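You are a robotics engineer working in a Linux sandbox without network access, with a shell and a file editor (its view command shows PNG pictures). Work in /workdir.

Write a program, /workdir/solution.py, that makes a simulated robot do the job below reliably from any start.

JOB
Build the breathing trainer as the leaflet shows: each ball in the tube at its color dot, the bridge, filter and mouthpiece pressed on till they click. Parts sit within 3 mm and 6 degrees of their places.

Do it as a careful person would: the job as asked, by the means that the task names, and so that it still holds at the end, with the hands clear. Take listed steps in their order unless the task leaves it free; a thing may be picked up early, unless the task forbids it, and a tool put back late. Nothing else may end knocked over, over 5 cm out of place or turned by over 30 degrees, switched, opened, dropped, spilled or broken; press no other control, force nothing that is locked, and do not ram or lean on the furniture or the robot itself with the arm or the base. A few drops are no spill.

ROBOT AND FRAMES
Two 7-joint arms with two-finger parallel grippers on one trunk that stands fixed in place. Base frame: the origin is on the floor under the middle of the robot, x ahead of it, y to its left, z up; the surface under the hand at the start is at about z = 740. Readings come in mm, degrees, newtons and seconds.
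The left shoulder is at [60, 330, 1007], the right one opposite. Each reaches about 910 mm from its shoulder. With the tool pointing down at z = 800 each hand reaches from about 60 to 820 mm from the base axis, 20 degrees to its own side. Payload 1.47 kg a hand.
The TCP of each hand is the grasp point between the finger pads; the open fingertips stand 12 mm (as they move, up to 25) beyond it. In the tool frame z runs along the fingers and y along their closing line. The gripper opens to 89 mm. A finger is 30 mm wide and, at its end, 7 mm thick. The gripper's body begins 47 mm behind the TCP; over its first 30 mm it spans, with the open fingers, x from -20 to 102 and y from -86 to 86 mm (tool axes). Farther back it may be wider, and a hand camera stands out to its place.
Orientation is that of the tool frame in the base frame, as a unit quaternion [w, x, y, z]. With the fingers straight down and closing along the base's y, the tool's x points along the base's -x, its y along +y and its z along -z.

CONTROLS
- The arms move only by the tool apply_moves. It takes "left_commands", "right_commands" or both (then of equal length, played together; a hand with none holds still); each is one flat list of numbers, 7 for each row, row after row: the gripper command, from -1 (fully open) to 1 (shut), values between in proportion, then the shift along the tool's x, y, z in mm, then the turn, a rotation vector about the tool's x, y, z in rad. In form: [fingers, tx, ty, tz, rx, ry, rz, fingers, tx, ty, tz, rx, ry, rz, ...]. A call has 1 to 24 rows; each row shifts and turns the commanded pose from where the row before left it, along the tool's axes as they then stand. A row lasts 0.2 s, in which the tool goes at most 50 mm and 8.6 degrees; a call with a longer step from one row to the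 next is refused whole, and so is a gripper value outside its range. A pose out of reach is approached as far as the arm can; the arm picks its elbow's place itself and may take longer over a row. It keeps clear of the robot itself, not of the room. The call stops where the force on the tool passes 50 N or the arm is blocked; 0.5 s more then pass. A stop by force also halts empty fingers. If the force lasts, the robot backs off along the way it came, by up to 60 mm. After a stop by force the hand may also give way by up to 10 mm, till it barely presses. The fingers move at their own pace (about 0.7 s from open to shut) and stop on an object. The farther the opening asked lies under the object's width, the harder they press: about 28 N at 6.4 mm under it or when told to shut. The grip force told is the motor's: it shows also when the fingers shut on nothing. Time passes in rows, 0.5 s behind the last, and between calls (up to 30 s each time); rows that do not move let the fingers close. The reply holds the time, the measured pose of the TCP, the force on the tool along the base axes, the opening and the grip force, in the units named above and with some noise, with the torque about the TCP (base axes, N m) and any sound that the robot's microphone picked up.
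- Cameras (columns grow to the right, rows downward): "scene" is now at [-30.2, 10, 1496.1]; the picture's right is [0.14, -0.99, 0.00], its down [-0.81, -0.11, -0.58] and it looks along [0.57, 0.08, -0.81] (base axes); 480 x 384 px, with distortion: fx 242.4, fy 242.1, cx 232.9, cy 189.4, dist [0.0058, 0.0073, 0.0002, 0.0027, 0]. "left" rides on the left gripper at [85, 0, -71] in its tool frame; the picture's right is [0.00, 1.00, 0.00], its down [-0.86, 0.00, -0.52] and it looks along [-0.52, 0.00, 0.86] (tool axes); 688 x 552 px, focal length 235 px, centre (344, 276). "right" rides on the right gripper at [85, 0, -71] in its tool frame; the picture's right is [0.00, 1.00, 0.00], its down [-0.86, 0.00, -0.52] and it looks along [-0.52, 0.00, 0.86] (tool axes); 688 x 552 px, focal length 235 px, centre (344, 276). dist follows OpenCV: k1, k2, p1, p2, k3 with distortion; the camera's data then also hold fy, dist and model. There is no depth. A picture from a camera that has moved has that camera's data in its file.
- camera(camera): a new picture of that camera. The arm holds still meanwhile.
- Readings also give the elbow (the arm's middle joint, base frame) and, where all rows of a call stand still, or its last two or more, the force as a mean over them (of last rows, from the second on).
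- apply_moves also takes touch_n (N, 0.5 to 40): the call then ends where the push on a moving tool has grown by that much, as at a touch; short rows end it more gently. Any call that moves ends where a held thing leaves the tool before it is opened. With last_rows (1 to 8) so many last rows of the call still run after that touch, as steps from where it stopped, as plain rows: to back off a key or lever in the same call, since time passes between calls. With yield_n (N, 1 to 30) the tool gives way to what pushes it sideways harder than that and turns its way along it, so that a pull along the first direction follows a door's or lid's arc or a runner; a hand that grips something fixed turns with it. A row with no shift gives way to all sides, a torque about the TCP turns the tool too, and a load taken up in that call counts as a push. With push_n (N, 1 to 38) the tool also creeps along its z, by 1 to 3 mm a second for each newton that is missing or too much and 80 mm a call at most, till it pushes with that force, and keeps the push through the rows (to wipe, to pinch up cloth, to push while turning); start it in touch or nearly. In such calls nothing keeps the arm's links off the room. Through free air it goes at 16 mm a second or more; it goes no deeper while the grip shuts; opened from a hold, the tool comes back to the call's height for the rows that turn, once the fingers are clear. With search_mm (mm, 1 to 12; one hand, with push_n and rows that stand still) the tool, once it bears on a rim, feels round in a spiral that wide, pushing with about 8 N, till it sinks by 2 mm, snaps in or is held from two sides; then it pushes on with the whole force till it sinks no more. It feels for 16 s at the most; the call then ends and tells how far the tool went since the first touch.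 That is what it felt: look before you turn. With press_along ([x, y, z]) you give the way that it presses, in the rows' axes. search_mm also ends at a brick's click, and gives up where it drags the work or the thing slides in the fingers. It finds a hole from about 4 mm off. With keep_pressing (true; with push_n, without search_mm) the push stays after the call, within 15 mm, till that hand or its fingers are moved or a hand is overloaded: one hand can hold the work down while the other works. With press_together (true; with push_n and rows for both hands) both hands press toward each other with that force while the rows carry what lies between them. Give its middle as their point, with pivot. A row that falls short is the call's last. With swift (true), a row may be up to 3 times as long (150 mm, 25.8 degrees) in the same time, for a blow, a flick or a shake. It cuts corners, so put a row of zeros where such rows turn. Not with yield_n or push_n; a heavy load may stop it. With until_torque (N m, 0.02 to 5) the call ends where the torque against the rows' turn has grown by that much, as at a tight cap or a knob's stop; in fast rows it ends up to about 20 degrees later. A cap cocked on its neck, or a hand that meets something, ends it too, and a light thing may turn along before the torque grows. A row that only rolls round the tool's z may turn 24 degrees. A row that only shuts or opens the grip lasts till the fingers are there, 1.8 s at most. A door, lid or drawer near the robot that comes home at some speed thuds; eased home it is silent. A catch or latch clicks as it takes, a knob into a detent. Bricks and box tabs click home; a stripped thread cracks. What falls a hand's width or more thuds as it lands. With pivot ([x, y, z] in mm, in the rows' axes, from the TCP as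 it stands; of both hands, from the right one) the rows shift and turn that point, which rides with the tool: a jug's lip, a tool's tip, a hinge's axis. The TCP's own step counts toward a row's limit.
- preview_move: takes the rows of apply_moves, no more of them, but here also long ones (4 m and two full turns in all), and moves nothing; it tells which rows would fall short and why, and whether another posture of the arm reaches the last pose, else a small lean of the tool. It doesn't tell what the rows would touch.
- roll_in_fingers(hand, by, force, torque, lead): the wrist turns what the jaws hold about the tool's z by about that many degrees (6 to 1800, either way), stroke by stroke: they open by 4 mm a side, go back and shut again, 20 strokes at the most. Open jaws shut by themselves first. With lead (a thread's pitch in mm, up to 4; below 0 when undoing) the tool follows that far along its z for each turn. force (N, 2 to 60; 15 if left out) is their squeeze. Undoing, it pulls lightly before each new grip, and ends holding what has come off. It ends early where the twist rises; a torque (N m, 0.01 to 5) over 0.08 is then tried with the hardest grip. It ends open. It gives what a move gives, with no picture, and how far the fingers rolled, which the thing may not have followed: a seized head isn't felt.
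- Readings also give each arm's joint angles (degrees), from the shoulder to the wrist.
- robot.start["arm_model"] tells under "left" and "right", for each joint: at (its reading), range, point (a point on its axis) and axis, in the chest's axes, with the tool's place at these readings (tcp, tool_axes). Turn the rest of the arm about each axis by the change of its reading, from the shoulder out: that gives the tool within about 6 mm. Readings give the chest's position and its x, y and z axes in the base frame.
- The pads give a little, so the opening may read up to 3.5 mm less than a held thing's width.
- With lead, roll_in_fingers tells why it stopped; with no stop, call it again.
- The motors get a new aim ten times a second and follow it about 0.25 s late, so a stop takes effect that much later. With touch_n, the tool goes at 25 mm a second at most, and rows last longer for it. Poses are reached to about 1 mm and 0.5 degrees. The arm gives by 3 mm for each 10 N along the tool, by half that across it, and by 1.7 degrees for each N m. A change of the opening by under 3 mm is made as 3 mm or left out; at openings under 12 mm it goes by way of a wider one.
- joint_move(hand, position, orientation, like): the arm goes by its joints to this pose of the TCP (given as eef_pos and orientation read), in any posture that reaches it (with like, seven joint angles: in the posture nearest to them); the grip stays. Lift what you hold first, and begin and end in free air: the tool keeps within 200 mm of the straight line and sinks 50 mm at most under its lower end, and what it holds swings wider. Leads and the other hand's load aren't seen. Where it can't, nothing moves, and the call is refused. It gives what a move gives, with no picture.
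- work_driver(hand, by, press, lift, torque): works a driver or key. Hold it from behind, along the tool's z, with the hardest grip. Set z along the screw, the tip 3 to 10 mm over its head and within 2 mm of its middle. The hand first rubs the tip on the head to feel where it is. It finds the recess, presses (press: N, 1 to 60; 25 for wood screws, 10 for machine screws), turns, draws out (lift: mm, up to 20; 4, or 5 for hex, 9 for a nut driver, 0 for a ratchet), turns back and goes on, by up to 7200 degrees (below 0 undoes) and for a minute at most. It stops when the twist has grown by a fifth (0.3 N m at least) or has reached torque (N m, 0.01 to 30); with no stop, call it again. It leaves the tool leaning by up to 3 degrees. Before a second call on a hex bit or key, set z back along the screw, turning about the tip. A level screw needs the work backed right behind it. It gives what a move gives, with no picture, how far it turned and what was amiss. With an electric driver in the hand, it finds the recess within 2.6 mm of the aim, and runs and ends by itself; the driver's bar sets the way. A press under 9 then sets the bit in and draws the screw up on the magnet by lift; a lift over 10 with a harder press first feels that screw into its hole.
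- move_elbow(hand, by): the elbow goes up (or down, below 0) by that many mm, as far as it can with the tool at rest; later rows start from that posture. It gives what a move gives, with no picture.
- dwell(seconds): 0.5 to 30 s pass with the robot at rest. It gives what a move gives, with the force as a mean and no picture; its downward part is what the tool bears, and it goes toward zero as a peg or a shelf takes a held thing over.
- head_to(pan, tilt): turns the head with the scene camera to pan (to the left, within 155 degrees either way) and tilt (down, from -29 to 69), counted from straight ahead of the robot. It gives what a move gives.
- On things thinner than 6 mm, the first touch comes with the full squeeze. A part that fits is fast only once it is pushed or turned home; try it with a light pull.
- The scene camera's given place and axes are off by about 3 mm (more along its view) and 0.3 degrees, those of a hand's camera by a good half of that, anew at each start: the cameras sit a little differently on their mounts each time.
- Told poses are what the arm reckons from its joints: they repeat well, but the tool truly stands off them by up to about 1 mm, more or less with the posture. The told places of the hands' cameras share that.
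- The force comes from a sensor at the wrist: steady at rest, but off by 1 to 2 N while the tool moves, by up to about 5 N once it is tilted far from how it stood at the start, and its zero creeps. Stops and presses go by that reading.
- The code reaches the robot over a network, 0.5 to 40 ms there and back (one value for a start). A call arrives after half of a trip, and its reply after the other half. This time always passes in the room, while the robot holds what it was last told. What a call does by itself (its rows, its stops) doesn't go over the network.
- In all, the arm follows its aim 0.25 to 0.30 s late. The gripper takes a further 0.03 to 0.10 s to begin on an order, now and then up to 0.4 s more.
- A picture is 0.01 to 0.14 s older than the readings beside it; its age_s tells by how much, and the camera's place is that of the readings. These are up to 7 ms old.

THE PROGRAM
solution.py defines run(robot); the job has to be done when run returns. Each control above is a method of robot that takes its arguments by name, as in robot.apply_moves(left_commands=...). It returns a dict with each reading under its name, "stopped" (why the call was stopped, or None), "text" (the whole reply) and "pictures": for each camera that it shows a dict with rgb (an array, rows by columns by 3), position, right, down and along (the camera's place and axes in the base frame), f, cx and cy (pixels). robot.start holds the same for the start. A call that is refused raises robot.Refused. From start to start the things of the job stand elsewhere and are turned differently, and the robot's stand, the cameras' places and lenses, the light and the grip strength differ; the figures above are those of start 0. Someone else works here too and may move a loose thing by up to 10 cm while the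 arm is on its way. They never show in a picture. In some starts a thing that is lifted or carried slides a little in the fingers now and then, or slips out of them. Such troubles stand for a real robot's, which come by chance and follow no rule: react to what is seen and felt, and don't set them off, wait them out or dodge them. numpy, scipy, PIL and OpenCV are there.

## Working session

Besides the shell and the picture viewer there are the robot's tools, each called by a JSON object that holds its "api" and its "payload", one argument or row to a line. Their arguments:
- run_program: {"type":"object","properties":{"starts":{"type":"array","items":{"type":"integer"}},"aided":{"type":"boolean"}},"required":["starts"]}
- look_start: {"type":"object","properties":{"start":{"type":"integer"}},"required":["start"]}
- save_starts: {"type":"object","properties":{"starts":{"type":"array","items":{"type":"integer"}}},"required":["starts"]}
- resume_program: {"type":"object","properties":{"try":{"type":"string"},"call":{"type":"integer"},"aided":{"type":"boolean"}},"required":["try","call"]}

Start 0 reads:
time: 0.0
left_eef_pos: [431.2, 315.1, 1014.6]
left_orientation: [0.0, 0.0, 1.0, -0.001]
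left_force: [0.0, 0.0, 0.0]
left_moment: [0.0, 0.0, 0.0]
left_width: 88.7
left_gripper_force: 0.2
left_joint angles: [53.4, -29.3, -42.3, 128.8, -19.9, 74.7, -159.6]
left_elbow: [23.1, 439.0, 1281.0]
right_eef_pos: [448.4, -115.0, 1027.4]
right_orientation: [0.0, 0.0, 1.0, 0.0]
right_force: [0.0, 0.0, 0.0]
right_moment: [0.0, 0.0, 0.0]
right_width: 88.7
right_gripper_force: 0.0
right_joint angles: [35.5, -6.7, -6.1, 114.3, -0.8, 72.4, -150.3]
right_elbow: [78.1, -324.1, 1303.9]
chest position: [-0.0, 0.1, 1007.1]
chest axes: [[1.0, 0.0, 0.0], [0.0, 1.0, 0.0], [0.0, 0.0, 1.0]]
head pan, tilt: [8.0, 54.6]
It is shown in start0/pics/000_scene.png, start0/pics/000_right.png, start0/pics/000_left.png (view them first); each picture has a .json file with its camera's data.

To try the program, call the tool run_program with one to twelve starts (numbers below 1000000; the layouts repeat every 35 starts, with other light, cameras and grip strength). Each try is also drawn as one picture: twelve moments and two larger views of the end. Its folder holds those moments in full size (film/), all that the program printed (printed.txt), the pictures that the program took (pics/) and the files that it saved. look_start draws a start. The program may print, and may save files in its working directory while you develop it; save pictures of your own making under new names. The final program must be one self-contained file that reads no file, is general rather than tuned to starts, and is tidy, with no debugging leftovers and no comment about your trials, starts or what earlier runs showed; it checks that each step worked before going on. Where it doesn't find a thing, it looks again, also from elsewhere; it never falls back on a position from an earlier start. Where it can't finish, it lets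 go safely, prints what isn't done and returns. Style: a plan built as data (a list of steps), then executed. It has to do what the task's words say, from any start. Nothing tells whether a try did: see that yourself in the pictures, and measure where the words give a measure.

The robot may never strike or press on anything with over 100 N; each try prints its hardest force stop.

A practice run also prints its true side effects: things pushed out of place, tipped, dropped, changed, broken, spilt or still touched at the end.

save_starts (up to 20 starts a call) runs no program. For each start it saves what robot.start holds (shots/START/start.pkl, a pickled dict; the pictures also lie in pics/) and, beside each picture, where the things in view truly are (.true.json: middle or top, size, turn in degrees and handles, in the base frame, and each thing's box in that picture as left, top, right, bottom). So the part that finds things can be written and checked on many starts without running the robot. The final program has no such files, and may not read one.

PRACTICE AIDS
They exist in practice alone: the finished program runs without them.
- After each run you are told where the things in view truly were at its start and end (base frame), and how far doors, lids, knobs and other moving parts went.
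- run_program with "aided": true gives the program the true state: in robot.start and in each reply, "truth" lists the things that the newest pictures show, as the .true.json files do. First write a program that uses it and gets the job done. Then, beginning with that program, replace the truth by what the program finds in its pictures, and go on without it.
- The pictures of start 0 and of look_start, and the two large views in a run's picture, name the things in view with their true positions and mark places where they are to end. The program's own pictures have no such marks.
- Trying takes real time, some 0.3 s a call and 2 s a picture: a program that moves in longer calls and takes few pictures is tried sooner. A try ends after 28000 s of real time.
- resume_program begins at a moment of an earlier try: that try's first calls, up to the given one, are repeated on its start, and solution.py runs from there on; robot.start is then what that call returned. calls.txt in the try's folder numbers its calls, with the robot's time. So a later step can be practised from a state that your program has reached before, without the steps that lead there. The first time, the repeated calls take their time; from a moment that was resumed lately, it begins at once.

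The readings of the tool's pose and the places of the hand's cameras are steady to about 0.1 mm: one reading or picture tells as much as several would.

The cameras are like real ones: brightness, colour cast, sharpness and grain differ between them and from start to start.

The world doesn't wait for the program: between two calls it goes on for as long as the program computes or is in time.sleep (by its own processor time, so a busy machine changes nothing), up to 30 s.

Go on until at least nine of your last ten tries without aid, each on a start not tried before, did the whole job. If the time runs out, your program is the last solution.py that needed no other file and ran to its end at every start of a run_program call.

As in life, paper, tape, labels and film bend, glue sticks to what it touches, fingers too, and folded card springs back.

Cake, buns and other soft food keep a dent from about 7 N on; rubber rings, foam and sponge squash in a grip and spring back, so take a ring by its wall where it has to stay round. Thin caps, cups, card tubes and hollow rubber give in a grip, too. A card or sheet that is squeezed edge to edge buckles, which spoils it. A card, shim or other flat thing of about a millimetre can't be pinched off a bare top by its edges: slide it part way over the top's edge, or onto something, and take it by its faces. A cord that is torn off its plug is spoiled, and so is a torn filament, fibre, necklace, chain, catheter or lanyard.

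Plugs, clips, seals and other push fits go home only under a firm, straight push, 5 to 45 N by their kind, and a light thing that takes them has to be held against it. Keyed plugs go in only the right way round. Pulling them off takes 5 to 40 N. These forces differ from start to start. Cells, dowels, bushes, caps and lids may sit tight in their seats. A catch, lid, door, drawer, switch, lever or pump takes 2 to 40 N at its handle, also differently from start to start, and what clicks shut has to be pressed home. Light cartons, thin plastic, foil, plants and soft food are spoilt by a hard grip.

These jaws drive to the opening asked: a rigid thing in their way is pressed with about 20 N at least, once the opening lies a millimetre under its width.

```bash
cd /workdir; ls -laR . | head -50; cat start0/pics/*.json; nproc; free -g
```

```text
.:
total 16
drwxr-xr-x  4 agent agent 4096 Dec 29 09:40 .
drwxr-xr-x 22 root  root  4096 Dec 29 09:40 ..
drwxr-xr-x  2 agent agent 4096 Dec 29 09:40 pics
drwxr-xr-x  3 agent agent 4096 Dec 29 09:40 start0

./pics:
total 8
drwxr-xr-x 2 agent agent 4096 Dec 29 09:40 .
drwxr-xr-x 4 agent agent 4096 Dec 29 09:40 ..

./start0:
total 12
drwxr-xr-x 3 agent agent 4096 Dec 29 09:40 .
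drwxr-xr-x 4 agent agent 4096 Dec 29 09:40 ..
drwxr-xr-x 2 agent agent 4096 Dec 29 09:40 pics

./start0/pics:
total 1296
drwxr-xr-x 2 agent agent   4096 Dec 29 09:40 .
drwxr-xr-x 3 agent agent   4096 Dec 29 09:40 ..
-rw-r--r-- 1 agent agent    194 Jan  1  1970 000_left.json
-rw-r--r-- 1 agent agent 554049 Jan  1  1970 000_left.png
-rw-r--r-- 1 agent agent    196 Jan  1  1970 000_right.json
-rw-r--r-- 1 agent agent 447080 Jan  1  1970 000_right.png
-rw-r--r-- 1 agent agent    271 Jan  1  1970 000_scene.json
-rw-r--r-- 1 agent agent 297709 Jan  1  1970 000_scene.png
{"position": [344.9, 315.8, 1086.0], "right": [0.0006, 1.0, -0.0013], "down": [0.8555, 0.0002, 0.5177], "along": [0.5177, -0.0014, -0.8555], "f": 235.0, "cx": 344.0, "cy": 276.0, "age_s": 0.034}{"position": [363.1, -115.6, 1098.3], "right": [0.0016, 1.0, -0.0004], "down": [0.8555, -0.0011, 0.5179], "along": [0.5179, -0.0012, -0.8555], "f": 235.0, "cx": 344.0, "cy": 276.0, "age_s": 0.019}{"position": [-30.2, 10.0, 1496.1], "right": [0.1384, -0.9904, 0.0], "down": [-0.8072, -0.1128, -0.5794], "along": [0.5739, 0.0802, -0.815], "f": 242.4, "cx": 232.9, "cy": 189.4, "fy": 242.1, "dist": [0.0058, 0.0073, 0.0002, 0.0027, 0], "model": "radial", "age_s": 0.043}2
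               total        used        free      shared  buff/cache   available
Mem:               3           0           3           0           0           3
Swap:              0           0           0
```

View /workdir/start0/pics/000_scene.png

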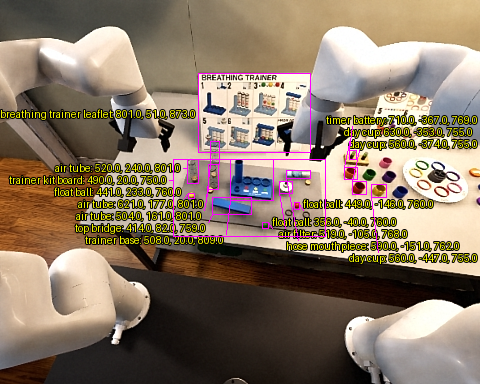

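View /workdir/start0/pics/000_right.png

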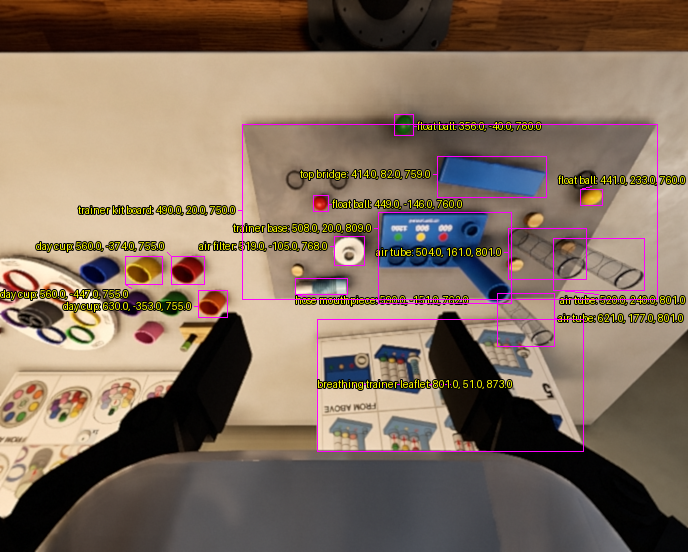

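View /workdir/start0/pics/000_left.png

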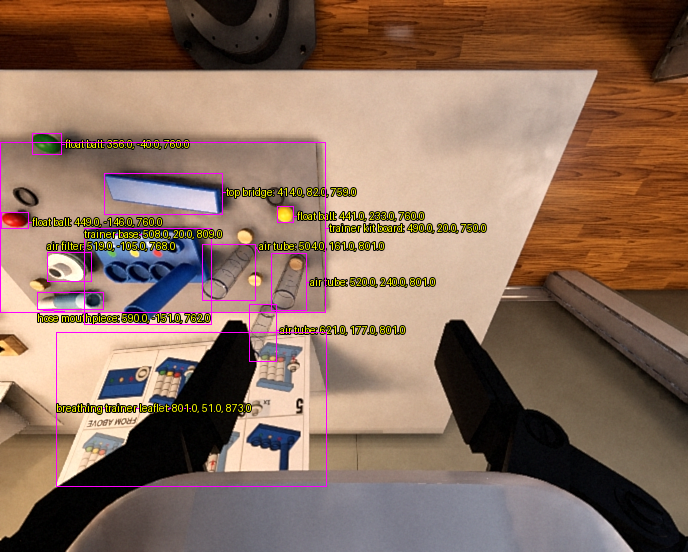

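{"api": "save_starts", "payload": {
  "starts": [0,1,2,3,4,5,6,7,8,9,10,11,12,13,14,15,16,17,18,19]
}}

```text
shots/0: start.pkl, pics/000_scene.true.json, pics/000_right.true.json, pics/000_left.true.json
shots/1: start.pkl, pics/000_scene.true.json, pics/000_right.true.json, pics/000_left.true.json
shots/2: start.pkl, pics/000_scene.true.json, pics/000_right.true.json, pics/000_left.true.json
shots/3: start.pkl, pics/000_scene.true.json, pics/000_right.true.json, pics/000_left.true.json
shots/4: start.pkl, pics/000_scene.true.json, pics/000_right.true.json, pics/000_left.true.json
shots/5: start.pkl, pics/000_scene.true.json, pics/000_right.true.json, pics/000_left.true.json
shots/6: start.pkl, pics/000_scene.true.json, pics/000_right.true.json, pics/000_left.true.json
shots/7: start.pkl, pics/000_scene.true.json, pics/000_right.true.json, pics/000_left.true.json
shots/8: start.pkl, pics/000_scene.true.json, pics/000_right.true.json, pics/000_left.true.json
shots/9: start.pkl, pics/000_scene.true.json, pics/000_right.true.json, pics/000_left.true.json
shots/10: start.pkl, pics/000_scene.true.json, pics/000_right.true.json, pics/000_left.true.json
shots/11: start.pkl, pics/000_scene.true.json, pics/000_right.true.json, pics/000_left.true.json
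shots/12: start.pkl, pics/000_scene.true.json, pics/000_right.true.json, pics/000_left.true.json
shots/13: start.pkl, pics/000_scene.true.json, pics/000_right.true.json, pics/000_left.true.json
shots/14: start.pkl, pics/000_scene.true.json, pics/000_right.true.json, pics/000_left.true.json
shots/15: start.pkl, pics/000_scene.true.json, pics/000_right.true.json, pics/000_left.true.json
shots/16: start.pkl, pics/000_scene.true.json, pics/000_right.true.json, pics/000_left.true.json
shots/17: start.pkl, pics/000_scene.true.json, pics/000_right.true.json, pics/000_left.true.json
shots/18: start.pkl, pics/000_scene.true.json, pics/000_right.true.json, pics/000_left.true.json
shots/19: start.pkl, pics/000_scene.true.json, pics/000_right.true.json, pics/000_left.true.json
```

```bash
cd /workdir; ls -R shots | head -30; cat shots/0/pics/*.true.json; python3 -V; python3 -c "import cv2, scipy, numpy; print(cv2.__version__, scipy.__version__, numpy.__version__)"; pip list 2>/dev/null
```

```text
shots:
0
1
10
11
12
13
14
15
16
17
18
19
2
3
4
5
6
7
8
9

shots/0:
pics
start.pkl

shots/0/pics:
000_left.json
000_left.png
000_left.true.json
{"time_s": 0.0, "things": [{"name": "air tube", "centre": [621.0, 177.0, 801.0], "size": [28.0, 28.0, 105.0], "yaw": 4.0, "tilt": 0, "foot_top_z": [749.0, 854.0], "box": [249, 304, 276, 361]}, {"name": "float ball", "centre": [449.0, -146.0, 760.0], "size": [22.0, 22.0, 22.0], "yaw": -169.0, "tilt": 0, "foot_top_z": [749.0, 771.0], "box": [1, 212, 28, 228]}, {"name": "air tube", "centre": [520.0, 240.0, 801.0], "size": [28.0, 28.0, 105.0], "yaw": -90.0, "tilt": 0, "foot_top_z": [749.0, 854.0], "box": [271, 253, 306, 310]}, {"name": "float ball", "centre": [441.0, 233.0, 760.0], "size": [22.0, 22.0, 22.0], "yaw": 74.0, "tilt": 0, "foot_top_z": [749.0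, 771.0], "box": [277, 206, 293, 222]}, {"name": "air tube", "centre": [504.0, 161.0, 801.0], "size": [28.0, 28.0, 105.0], "yaw": 31.0, "tilt": 0, "foot_top_z": [749.0, 854.0], "box": [202, 244, 255, 300]}, {"name": "float ball", "centre": [356.0, -40.0, 760.0], "size": [22.0, 22.0, 22.0], "yaw": -176.0, "tilt": 0, "foot_top_z": [749.0, 771.0], "box": [32, 133, 61, 154]}, {"name": "top bridge", "centre": [414.0, 82.0, 759.0], "size": [136.0, 32.0, 21.0], "yaw": 82.0, "tilt": 0, "foot_top_z": [749.0, 770.0], "box": [104, 173, 222, 214]}, {"name": "air filter", "centre": [519.0, -105.0, 768.0], "size": [46.0, 46.0, 39.0], "yaw": 35.0, "tilt": 0, "foot_top_z": [749.0, 788.0], "box": [47, 252, 91, 281]}, {"name": "hose mouthpiece", "centre": [590.0, -151.0, 762.0], "size": [27.0, 27.0, 85.0], "yaw": -86.0, "tilt": 91, "foot_top_z": [748.0, 777.0], "box": [37, 292, 103, 309]}, {"name": "trainer base", "centre": [508.0, 20.0, 809.0], "size": [152.0, 88.0, 121.0], "yaw": -90.0, "tilt": 0, "foot_top_z": [749.0, 870.0], "box": [84, 228, 211, 324]}, {"name": "trainer kit board", "centre": [490.0, 20.0, 750.0], "size": [520.0, 270.0, 21.0], "yaw": -90.0, "tilt": 0, "foot_top_z": [740.0, 761.0], "box": [0, 142, 325, 312]}, {"name": "day cup", "centre": [560.0, -374.0, 755.0], "size": [38.0, 38.0, 30.0], "yaw": -90.0, "tilt": 0, "foot_top_z": [740.0, 770.0]}, {"name": "day cup", "centre": [630.0, -353.0, 755.0], "size": [38.0, 38.0, 30.0], "yaw": -90.0, "tilt": 0, "foot_top_z": [740.0, 770.0]}, {"name": "breathing trainer leaflet", "centre": [801.0, 51.0, 873.0], "size": [420.0, 193.0, 265.0], "yaw": -83.0, "tilt": 0, "foot_top_z": [740.0, 1005.0], "box": [56, 332, 326, 486]}, {"name": "timer battery", "centre": [710.0, -367.0, 769.0], "size": [14.0, 14.0, 50.0], "yaw": -90.0, "tilt":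 0, "foot_top_z": [744.0, 794.0]}, {"name": "day cup", "centre": [560.0, -447.0, 755.0], "size": [38.0, 38.0, 30.0], "yaw": -90.0, "tilt": 0, "foot_top_z": [740.0, 770.0]}]}{"time_s": 0.0, "things": [{"name": "air tube", "centre": [621.0, 177.0, 801.0], "size": [28.0, 28.0, 105.0], "yaw": 4.0, "tilt": 0, "foot_top_z": [749.0, 854.0], "box": [497, 293, 554, 346]}, {"name": "float ball", "centre": [449.0, -146.0, 760.0], "size": [22.0, 22.0, 22.0], "yaw": -169.0, "tilt": 0, "foot_top_z": [749.0, 771.0], "box": [313, 195, 328, 211]}, {"name": "air tube", "centre": [520.0, 240.0, 801.0], "size": [28.0, 28.0, 105.0], "yaw": -90.0, "tilt": 0, "foot_top_z": [749.0, 854.0], "box": [553, 238, 644, 290]}, {"name": "float ball", "centre": [441.0, 233.0, 760.0], "size": [22.0, 22.0, 22.0], "yaw": 74.0, "tilt": 0, "foot_top_z": [749.0, 771.0], "box": [580, 189, 602, 205]}, {"name": "air tube", "centre": [504.0, 161.0, 801.0], "size": [28.0, 28.0, 105.0], "yaw": 31.0, "tilt": 0, "foot_top_z": [749.0, 854.0], "box": [508, 228, 586, 279]}, {"name": "float ball", "centre": [356.0, -40.0, 760.0], "size": [22.0, 22.0, 22.0], "yaw": -176.0, "tilt": 0, "foot_top_z": [749.0, 771.0], "box": [394, 114, 413, 135]}, {"name": "top bridge", "centre": [414.0, 82.0, 759.0], "size": [136.0, 32.0, 21.0], "yaw": 82.0, "tilt": 0, "foot_top_z": [749.0, 770.0], "box": [437, 156, 546, 197]}, {"name": "air filter", "centre": [519.0, -105.0, 768.0], "size": [46.0, 46.0, 39.0], "yaw": 35.0, "tilt": 0, "foot_top_z": [749.0, 788.0], "box": [334, 236, 364, 265]}, {"name": "hose mouthpiece", "centre": [590.0, -151.0, 762.0], "size": [27.0, 27.0, 85.0], "yaw": -86.0, "tilt": 91, "foot_top_z": [748.0, 777.0], "box": [295, 278, 347, 294]}, {"name": "trainer base", "centre": [508.0, 20.0, 809.0], "size": [152.0, 88.0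, 121.0], "yaw": -90.0, "tilt": 0, "foot_top_z": [749.0, 870.0], "box": [378, 212, 511, 303]}, {"name": "trainer kit board", "centre": [490.0, 20.0, 750.0], "size": [520.0, 270.0, 21.0], "yaw": -90.0, "tilt": 0, "foot_top_z": [740.0, 761.0], "box": [242, 124, 657, 299]}, {"name": "day cup", "centre": [560.0, -374.0, 755.0], "size": [38.0, 38.0, 30.0], "yaw": -90.0, "tilt": 0, "foot_top_z": [740.0, 770.0], "box": [171, 256, 204, 284]}, {"name": "day cup", "centre": [630.0, -353.0, 755.0], "size": [38.0, 38.0, 30.0], "yaw": -90.0, "tilt": 0, "foot_top_z": [740.0, 770.0], "box": [198, 290, 227, 317]}, {"name": "breathing trainer leaflet", "centre": [801.0, 51.0, 873.0], "size": [420.0, 193.0, 265.0], "yaw": -83.0, "tilt": 0, "foot_top_z": [740.0, 1005.0], "box": [317, 319, 583, 451]}, {"name": "timer battery", "centre": [710.0, -367.0, 769.0], "size": [14.0, 14.0, 50.0], "yaw": -90.0, "tilt": 0, "foot_top_z": [744.0, 794.0]}, {"name": "day cup", "centre": [560.0, -447.0, 755.0], "size": [38.0, 38.0, 30.0], "yaw": -90.0, "tilt": 0, "foot_top_z": [740.0, 770.0], "box": [125, 256, 162, 284]}]}{"time_s": 0.0, "things": [{"name": "air tube", "centre": [621.0, 177.0, 801.0], "size": [28.0, 28.0, 105.0], "yaw": 4.0, "tilt": 0, "foot_top_z": [749.0, 854.0], "box": [210, 141, 219, 164]}, {"name": "float ball", "centre": [449.0, -146.0, 760.0], "size": [22.0, 22.0, 22.0], "yaw": -169.0, "tilt": 0, "foot_top_z": [749.0, 771.0], "box": [294, 202, 299, 209]}, {"name": "air tube", "centre": [520.0, 240.0, 801.0], "size": [28.0, 28.0, 105.0], "yaw": -90.0, "tilt": 0, "foot_top_z": [749.0, 854.0], "box": [187, 159, 198, 183]}, {"name": "float ball", "centre": [441.0, 233.0, 760.0], "size": [22.0, 22.0, 22.0], "yaw": 74.0, "tilt": 0, "foot_top_z": [749.0, 771.0], "box": [188, 193, 194, 198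]}, {"name": "air tube", "centre": [504.0, 161.0, 801.0], "size": [28.0, 28.0, 105.0], "yaw": 31.0, "tilt": 0, "foot_top_z": [749.0, 854.0], "box": [208, 164, 218, 189]}, {"name": "float ball", "centre": [356.0, -40.0, 760.0], "size": [22.0, 22.0, 22.0], "yaw": -176.0, "tilt": 0, "foot_top_z": [749.0, 771.0], "box": [262, 222, 268, 228]}, {"name": "top bridge", "centre": [414.0, 82.0, 759.0], "size": [136.0, 32.0, 21.0], "yaw": 82.0, "tilt": 0, "foot_top_z": [749.0, 770.0], "box": [212, 197, 251, 214]}, {"name": "air filter", "centre": [519.0, -105.0, 768.0], "size": [46.0, 46.0, 39.0], "yaw": 35.0, "tilt": 0, "foot_top_z": [749.0, 788.0], "box": [279, 181, 292, 193]}, {"name": "hose mouthpiece", "centre": [590.0, -151.0, 762.0], "size": [27.0, 27.0, 85.0], "yaw": -86.0, "tilt": 91, "foot_top_z": [748.0, 777.0], "box": [286, 170, 310, 178]}, {"name": "trainer base", "centre": [508.0, 20.0, 809.0], "size": [152.0, 88.0, 121.0], "yaw": -90.0, "tilt": 0, "foot_top_z": [749.0, 870.0], "box": [230, 159, 273, 200]}, {"name": "trainer kit board", "centre": [490.0, 20.0, 750.0], "size": [520.0, 270.0, 21.0], "yaw": -90.0, "tilt": 0, "foot_top_z": [740.0, 761.0], "box": [173, 159, 325, 236]}, {"name": "day cup", "centre": [560.0, -374.0, 755.0], "size": [38.0, 38.0, 30.0], "yaw": -90.0, "tilt": 0, "foot_top_z": [740.0, 770.0], "box": [352, 181, 366, 194]}, {"name": "day cup", "centre": [630.0, -353.0, 755.0], "size": [38.0, 38.0, 30.0], "yaw": -90.0, "tilt": 0, "foot_top_z": [740.0, 770.0], "box": [344, 167, 357, 179]}, {"name": "breathing trainer leaflet", "centre": [801.0, 51.0, 873.0], "size": [420.0, 193.0, 265.0], "yaw": -83.0, "tilt": 0, "foot_top_z": [740.0, 1005.0], "box": [198, 73, 310, 152]}, {"name": "timer battery", "centre": [710.0, -367.0, 769.0], "size": [14.0, 14.0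, 50.0], "yaw": -90.0, "tilt": 0, "foot_top_z": [744.0, 794.0], "box": [349, 150, 356, 159]}, {"name": "day cup", "centre": [560.0, -447.0, 755.0], "size": [38.0, 38.0, 30.0], "yaw": -90.0, "tilt": 0, "foot_top_z": [740.0, 770.0], "box": [371, 184, 386, 197]}]}Python 3.13.15
4.12.0 1.16.1 2.3.5
```

{"api": "save_starts", "payload": {
  "starts": [20,21,22,23,24,25,26,27,28,29,30,31,32,33,34]
}}

```text
shots/20: start.pkl, pics/000_scene.true.json, pics/000_right.true.json, pics/000_left.true.json
shots/21: start.pkl, pics/000_scene.true.json, pics/000_right.true.json, pics/000_left.true.json
shots/22: start.pkl, pics/000_scene.true.json, pics/000_right.true.json, pics/000_left.true.json
shots/23: start.pkl, pics/000_scene.true.json, pics/000_right.true.json, pics/000_left.true.json
shots/24: start.pkl, pics/000_scene.true.json, pics/000_right.true.json, pics/000_left.true.json
shots/25: start.pkl, pics/000_scene.true.json, pics/000_right.true.json, pics/000_left.true.json
shots/26: start.pkl, pics/000_scene.true.json, pics/000_right.true.json, pics/000_left.true.json
shots/27: start.pkl, pics/000_scene.true.json, pics/000_right.true.json, pics/000_left.true.json
shots/28: start.pkl, pics/000_scene.true.json, pics/000_right.true.json, pics/000_left.true.json
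shots/29: start.pkl, pics/000_scene.true.json, pics/000_right.true.json, pics/000_left.true.json
shots/30: start.pkl, pics/000_scene.true.json, pics/000_right.true.json, pics/000_left.true.json
shots/31: start.pkl, pics/000_scene.true.json, pics/000_right.true.json, pics/000_left.true.json
shots/32: start.pkl, pics/000_scene.true.json, pics/000_right.true.json, pics/000_left.true.json
shots/33: start.pkl, pics/000_scene.true.json, pics/000_right.true.json, pics/000_left.true.json
shots/34: start.pkl, pics/000_scene.true.json, pics/000_right.true.json, pics/000_left.true.json
```

```bash
cd /workdir; python3 -c "
import pickle
d=pickle.load(open('shots/0/start.pkl','rb'))
for k,v in d.items():
    if k=='pictures':
        for c,p in v.items(): print(c,{a:(b.shape if hasattr(b,'shape') and b.ndim>1 else b) for a,b in p.items()})
    else: print(k,':',v)
"
python3 -c "
from PIL import Image
im=Image.open('shots/0/pics/000_scene.png').crop((160,60,340,250)).resize((1080,1140),Image.LANCZOS); im.save('/tmp/a.png')
im=Image.open('shots/0/pics/000_right.png').crop((230,100,670,460)).rotate(180).resize((1320,1080),Image.LANCZOS); im.save('/tmp/b.png')
"
```

```text
stopped : None
text : time: 0.0
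left_eef_pos: [431.2, 315.1, 1014.6]
left_orientation: [0.0, 0.0, 1.0, -0.001]
left_force: [0.0, 0.0, 0.0]
left_moment: [0.0, 0.0, 0.0]
left_width: 88.7
left_gripper_force: 0.2
left_joint angles: [53.4, -29.3, -42.3, 128.8, -19.9, 74.7, -159.6]
left_elbow: [23.1, 439.0, 1281.0]
right_eef_pos: [448.4, -115.0, 1027.4]
right_orientation: [0.0, 0.0, 1.0, 0.0]
right_force: [0.0, 0.0, 0.0]
right_moment: [0.0, 0.0, 0.0]
right_width: 88.7
right_gripper_force: 0.0
right_joint angles: [35.5, -6.7, -6.1, 114.3, -0.8, 72.4, -150.3]
right_elbow: [78.1, -324.1, 1303.9]
chest position: [-0.0, 0.1, 1007.1]
chest axes: [[1.0, 0.0, 0.0], [0.0, 1.0, 0.0], [0.0, 0.0, 1.0]]
head pan, tilt: [8.0, 54.6]
time : 0.0
left_eef_pos : [431.2, 315.1, 1014.6]
left_orientation : [0.0, 0.0, 1.0, -0.001]
left_force : [0.0, 0.0, 0.0]
left_moment : [0.0, 0.0, 0.0]
left_width : 88.7
left_gripper_force : 0.2
left_joint angles : [53.4, -29.3, -42.3, 128.8, -19.9, 74.7, -159.6]
left_elbow : [23.1, 439.0, 1281.0]
right_eef_pos : [448.4, -115.0, 1027.4]
right_orientation : [0.0, 0.0, 1.0, 0.0]
right_force : [0.0, 0.0, 0.0]
right_moment : [0.0, 0.0, 0.0]
right_width : 88.7
right_gripper_force : 0.0
right_joint angles : [35.5, -6.7, -6.1, 114.3, -0.8, 72.4, -150.3]
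right_elbow : [78.1, -324.1, 1303.9]
chest position : [-0.0, 0.1, 1007.1]
chest axes : [[1.0, 0.0, 0.0], [0.0, 1.0, 0.0], [0.0, 0.0, 1.0]]
head pan, tilt : [8.0, 54.6]
scene {'position': array([ -30.2,   10. , 1496.1]), 'right': array([ 0.1384, -0.9904,  0.    ]), 'down': array([-0.8072, -0.1128, -0.5794]), 'along': array([ 0.5739,  0.0802, -0.815 ]), 'f': 242.4, 'cx': 232.9, 'cy': 189.4, 'fy': 242.1, 'dist': array([0.0058, 0.0073, 0.0002, 0.0027, 0.    ]), 'model': 'radial', 'age_s': 0.043, 'rgb': (384, 480, 3)}
right {'position': array([ 363.1, -115.6, 1098.3]), 'right': array([ 1.6e-03,  1.0e+00, -4.0e-04]), 'down': array([ 0.8555, -0.0011,  0.5179]), 'along': array([ 0.5179, -0.0012, -0.8555]), 'f': 235.0, 'cx': 344.0, 'cy': 276.0, 'age_s': 0.019, 'rgb': (552, 688, 3)}
left {'position': array([ 344.9,  315.8, 1086. ]), 'right': array([ 6.0e-04,  1.0e+00, -1.3e-03]), 'down': array([8.555e-01, 2.000e-04, 5.177e-01]), 'along': array([ 0.5177, -0.0014, -0.8555]), 'f': 235.0, 'cx': 344.0, 'cy': 276.0, 'age_s': 0.034, 'rgb': (552, 688, 3)}
arm_model : {'left': {'at': [53.37, -29.32, -42.3, 128.78, -19.93, 74.65, -159.58], 'range': [[-175.0, 175.0], [-116.0, 118.0], [-175.0, 175.0], [-3.0, 181.0], [-175.0, 175.0], [-95.0, 178.0], [-175.0, 175.0]], 'point': [[60.0, 330.0, 0.0], [60.0, 330.0, 0.0], [-25.6, 445.1, 255.5], [22.9, 439.1, 274.5], [359.8, 341.9, 254.4], [359.8, 341.9, 254.4], [431.1, 315.3, 157.5]], 'axis': [[0.0, 0.0, -1.0], [0.8025, 0.5967, 0.0], [0.2922, -0.393, -0.8719], [0.2434, 0.9122, -0.3296], [-0.904, 0.3365, 0.2637], [0.3486, 0.9373, -0.0009], [-0.0006, 0.0012, 1.0]], 'slides': [False, False, False, False, False, False, False], 'tcp': [431.2, 315.1, 7.7], 'tool_axes': [[-1.0, -0.0004, -0.0006], [-0.0004, 1.0, -0.0012], [0.0006, -0.0012, -1.0]]}, 'right':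 {'at': [35.46, -6.69, -6.12, 114.27, -0.77, 72.39, -150.35], 'range': [[-175.0, 175.0], [-116.0, 118.0], [-175.0, 175.0], [-3.0, 181.0], [-175.0, 175.0], [-95.0, 178.0], [-175.0, 175.0]], 'point': [[60.0, -330.0, 0.0], [60.0, -330.0, 0.0], [32.2, -349.8, 291.0], [77.7, -324.3, 297.1], [382.4, -152.3, 267.3], [382.4, -152.3, 267.3], [448.5, -114.8, 170.2]], 'axis': [[0.0, 0.0, 1.0], [-0.5801, 0.8146, 0.0], [-0.0948, -0.0675, 0.9932], [-0.4905, 0.8714, 0.0124], [0.8287, 0.4708, -0.3027], [-0.4941, 0.8694, -0.0004], [0.0001, -0.0004, -1.0]], 'slides': [False, False, False, False, False, False, False], 'tcp': [448.5, -114.9, 20.4], 'tool_axes': [[-1.0, 0.0008, -0.0001], [0.0008, 1.0, -0.0004], [0.0001, -0.0004, -1.0]]}}
```

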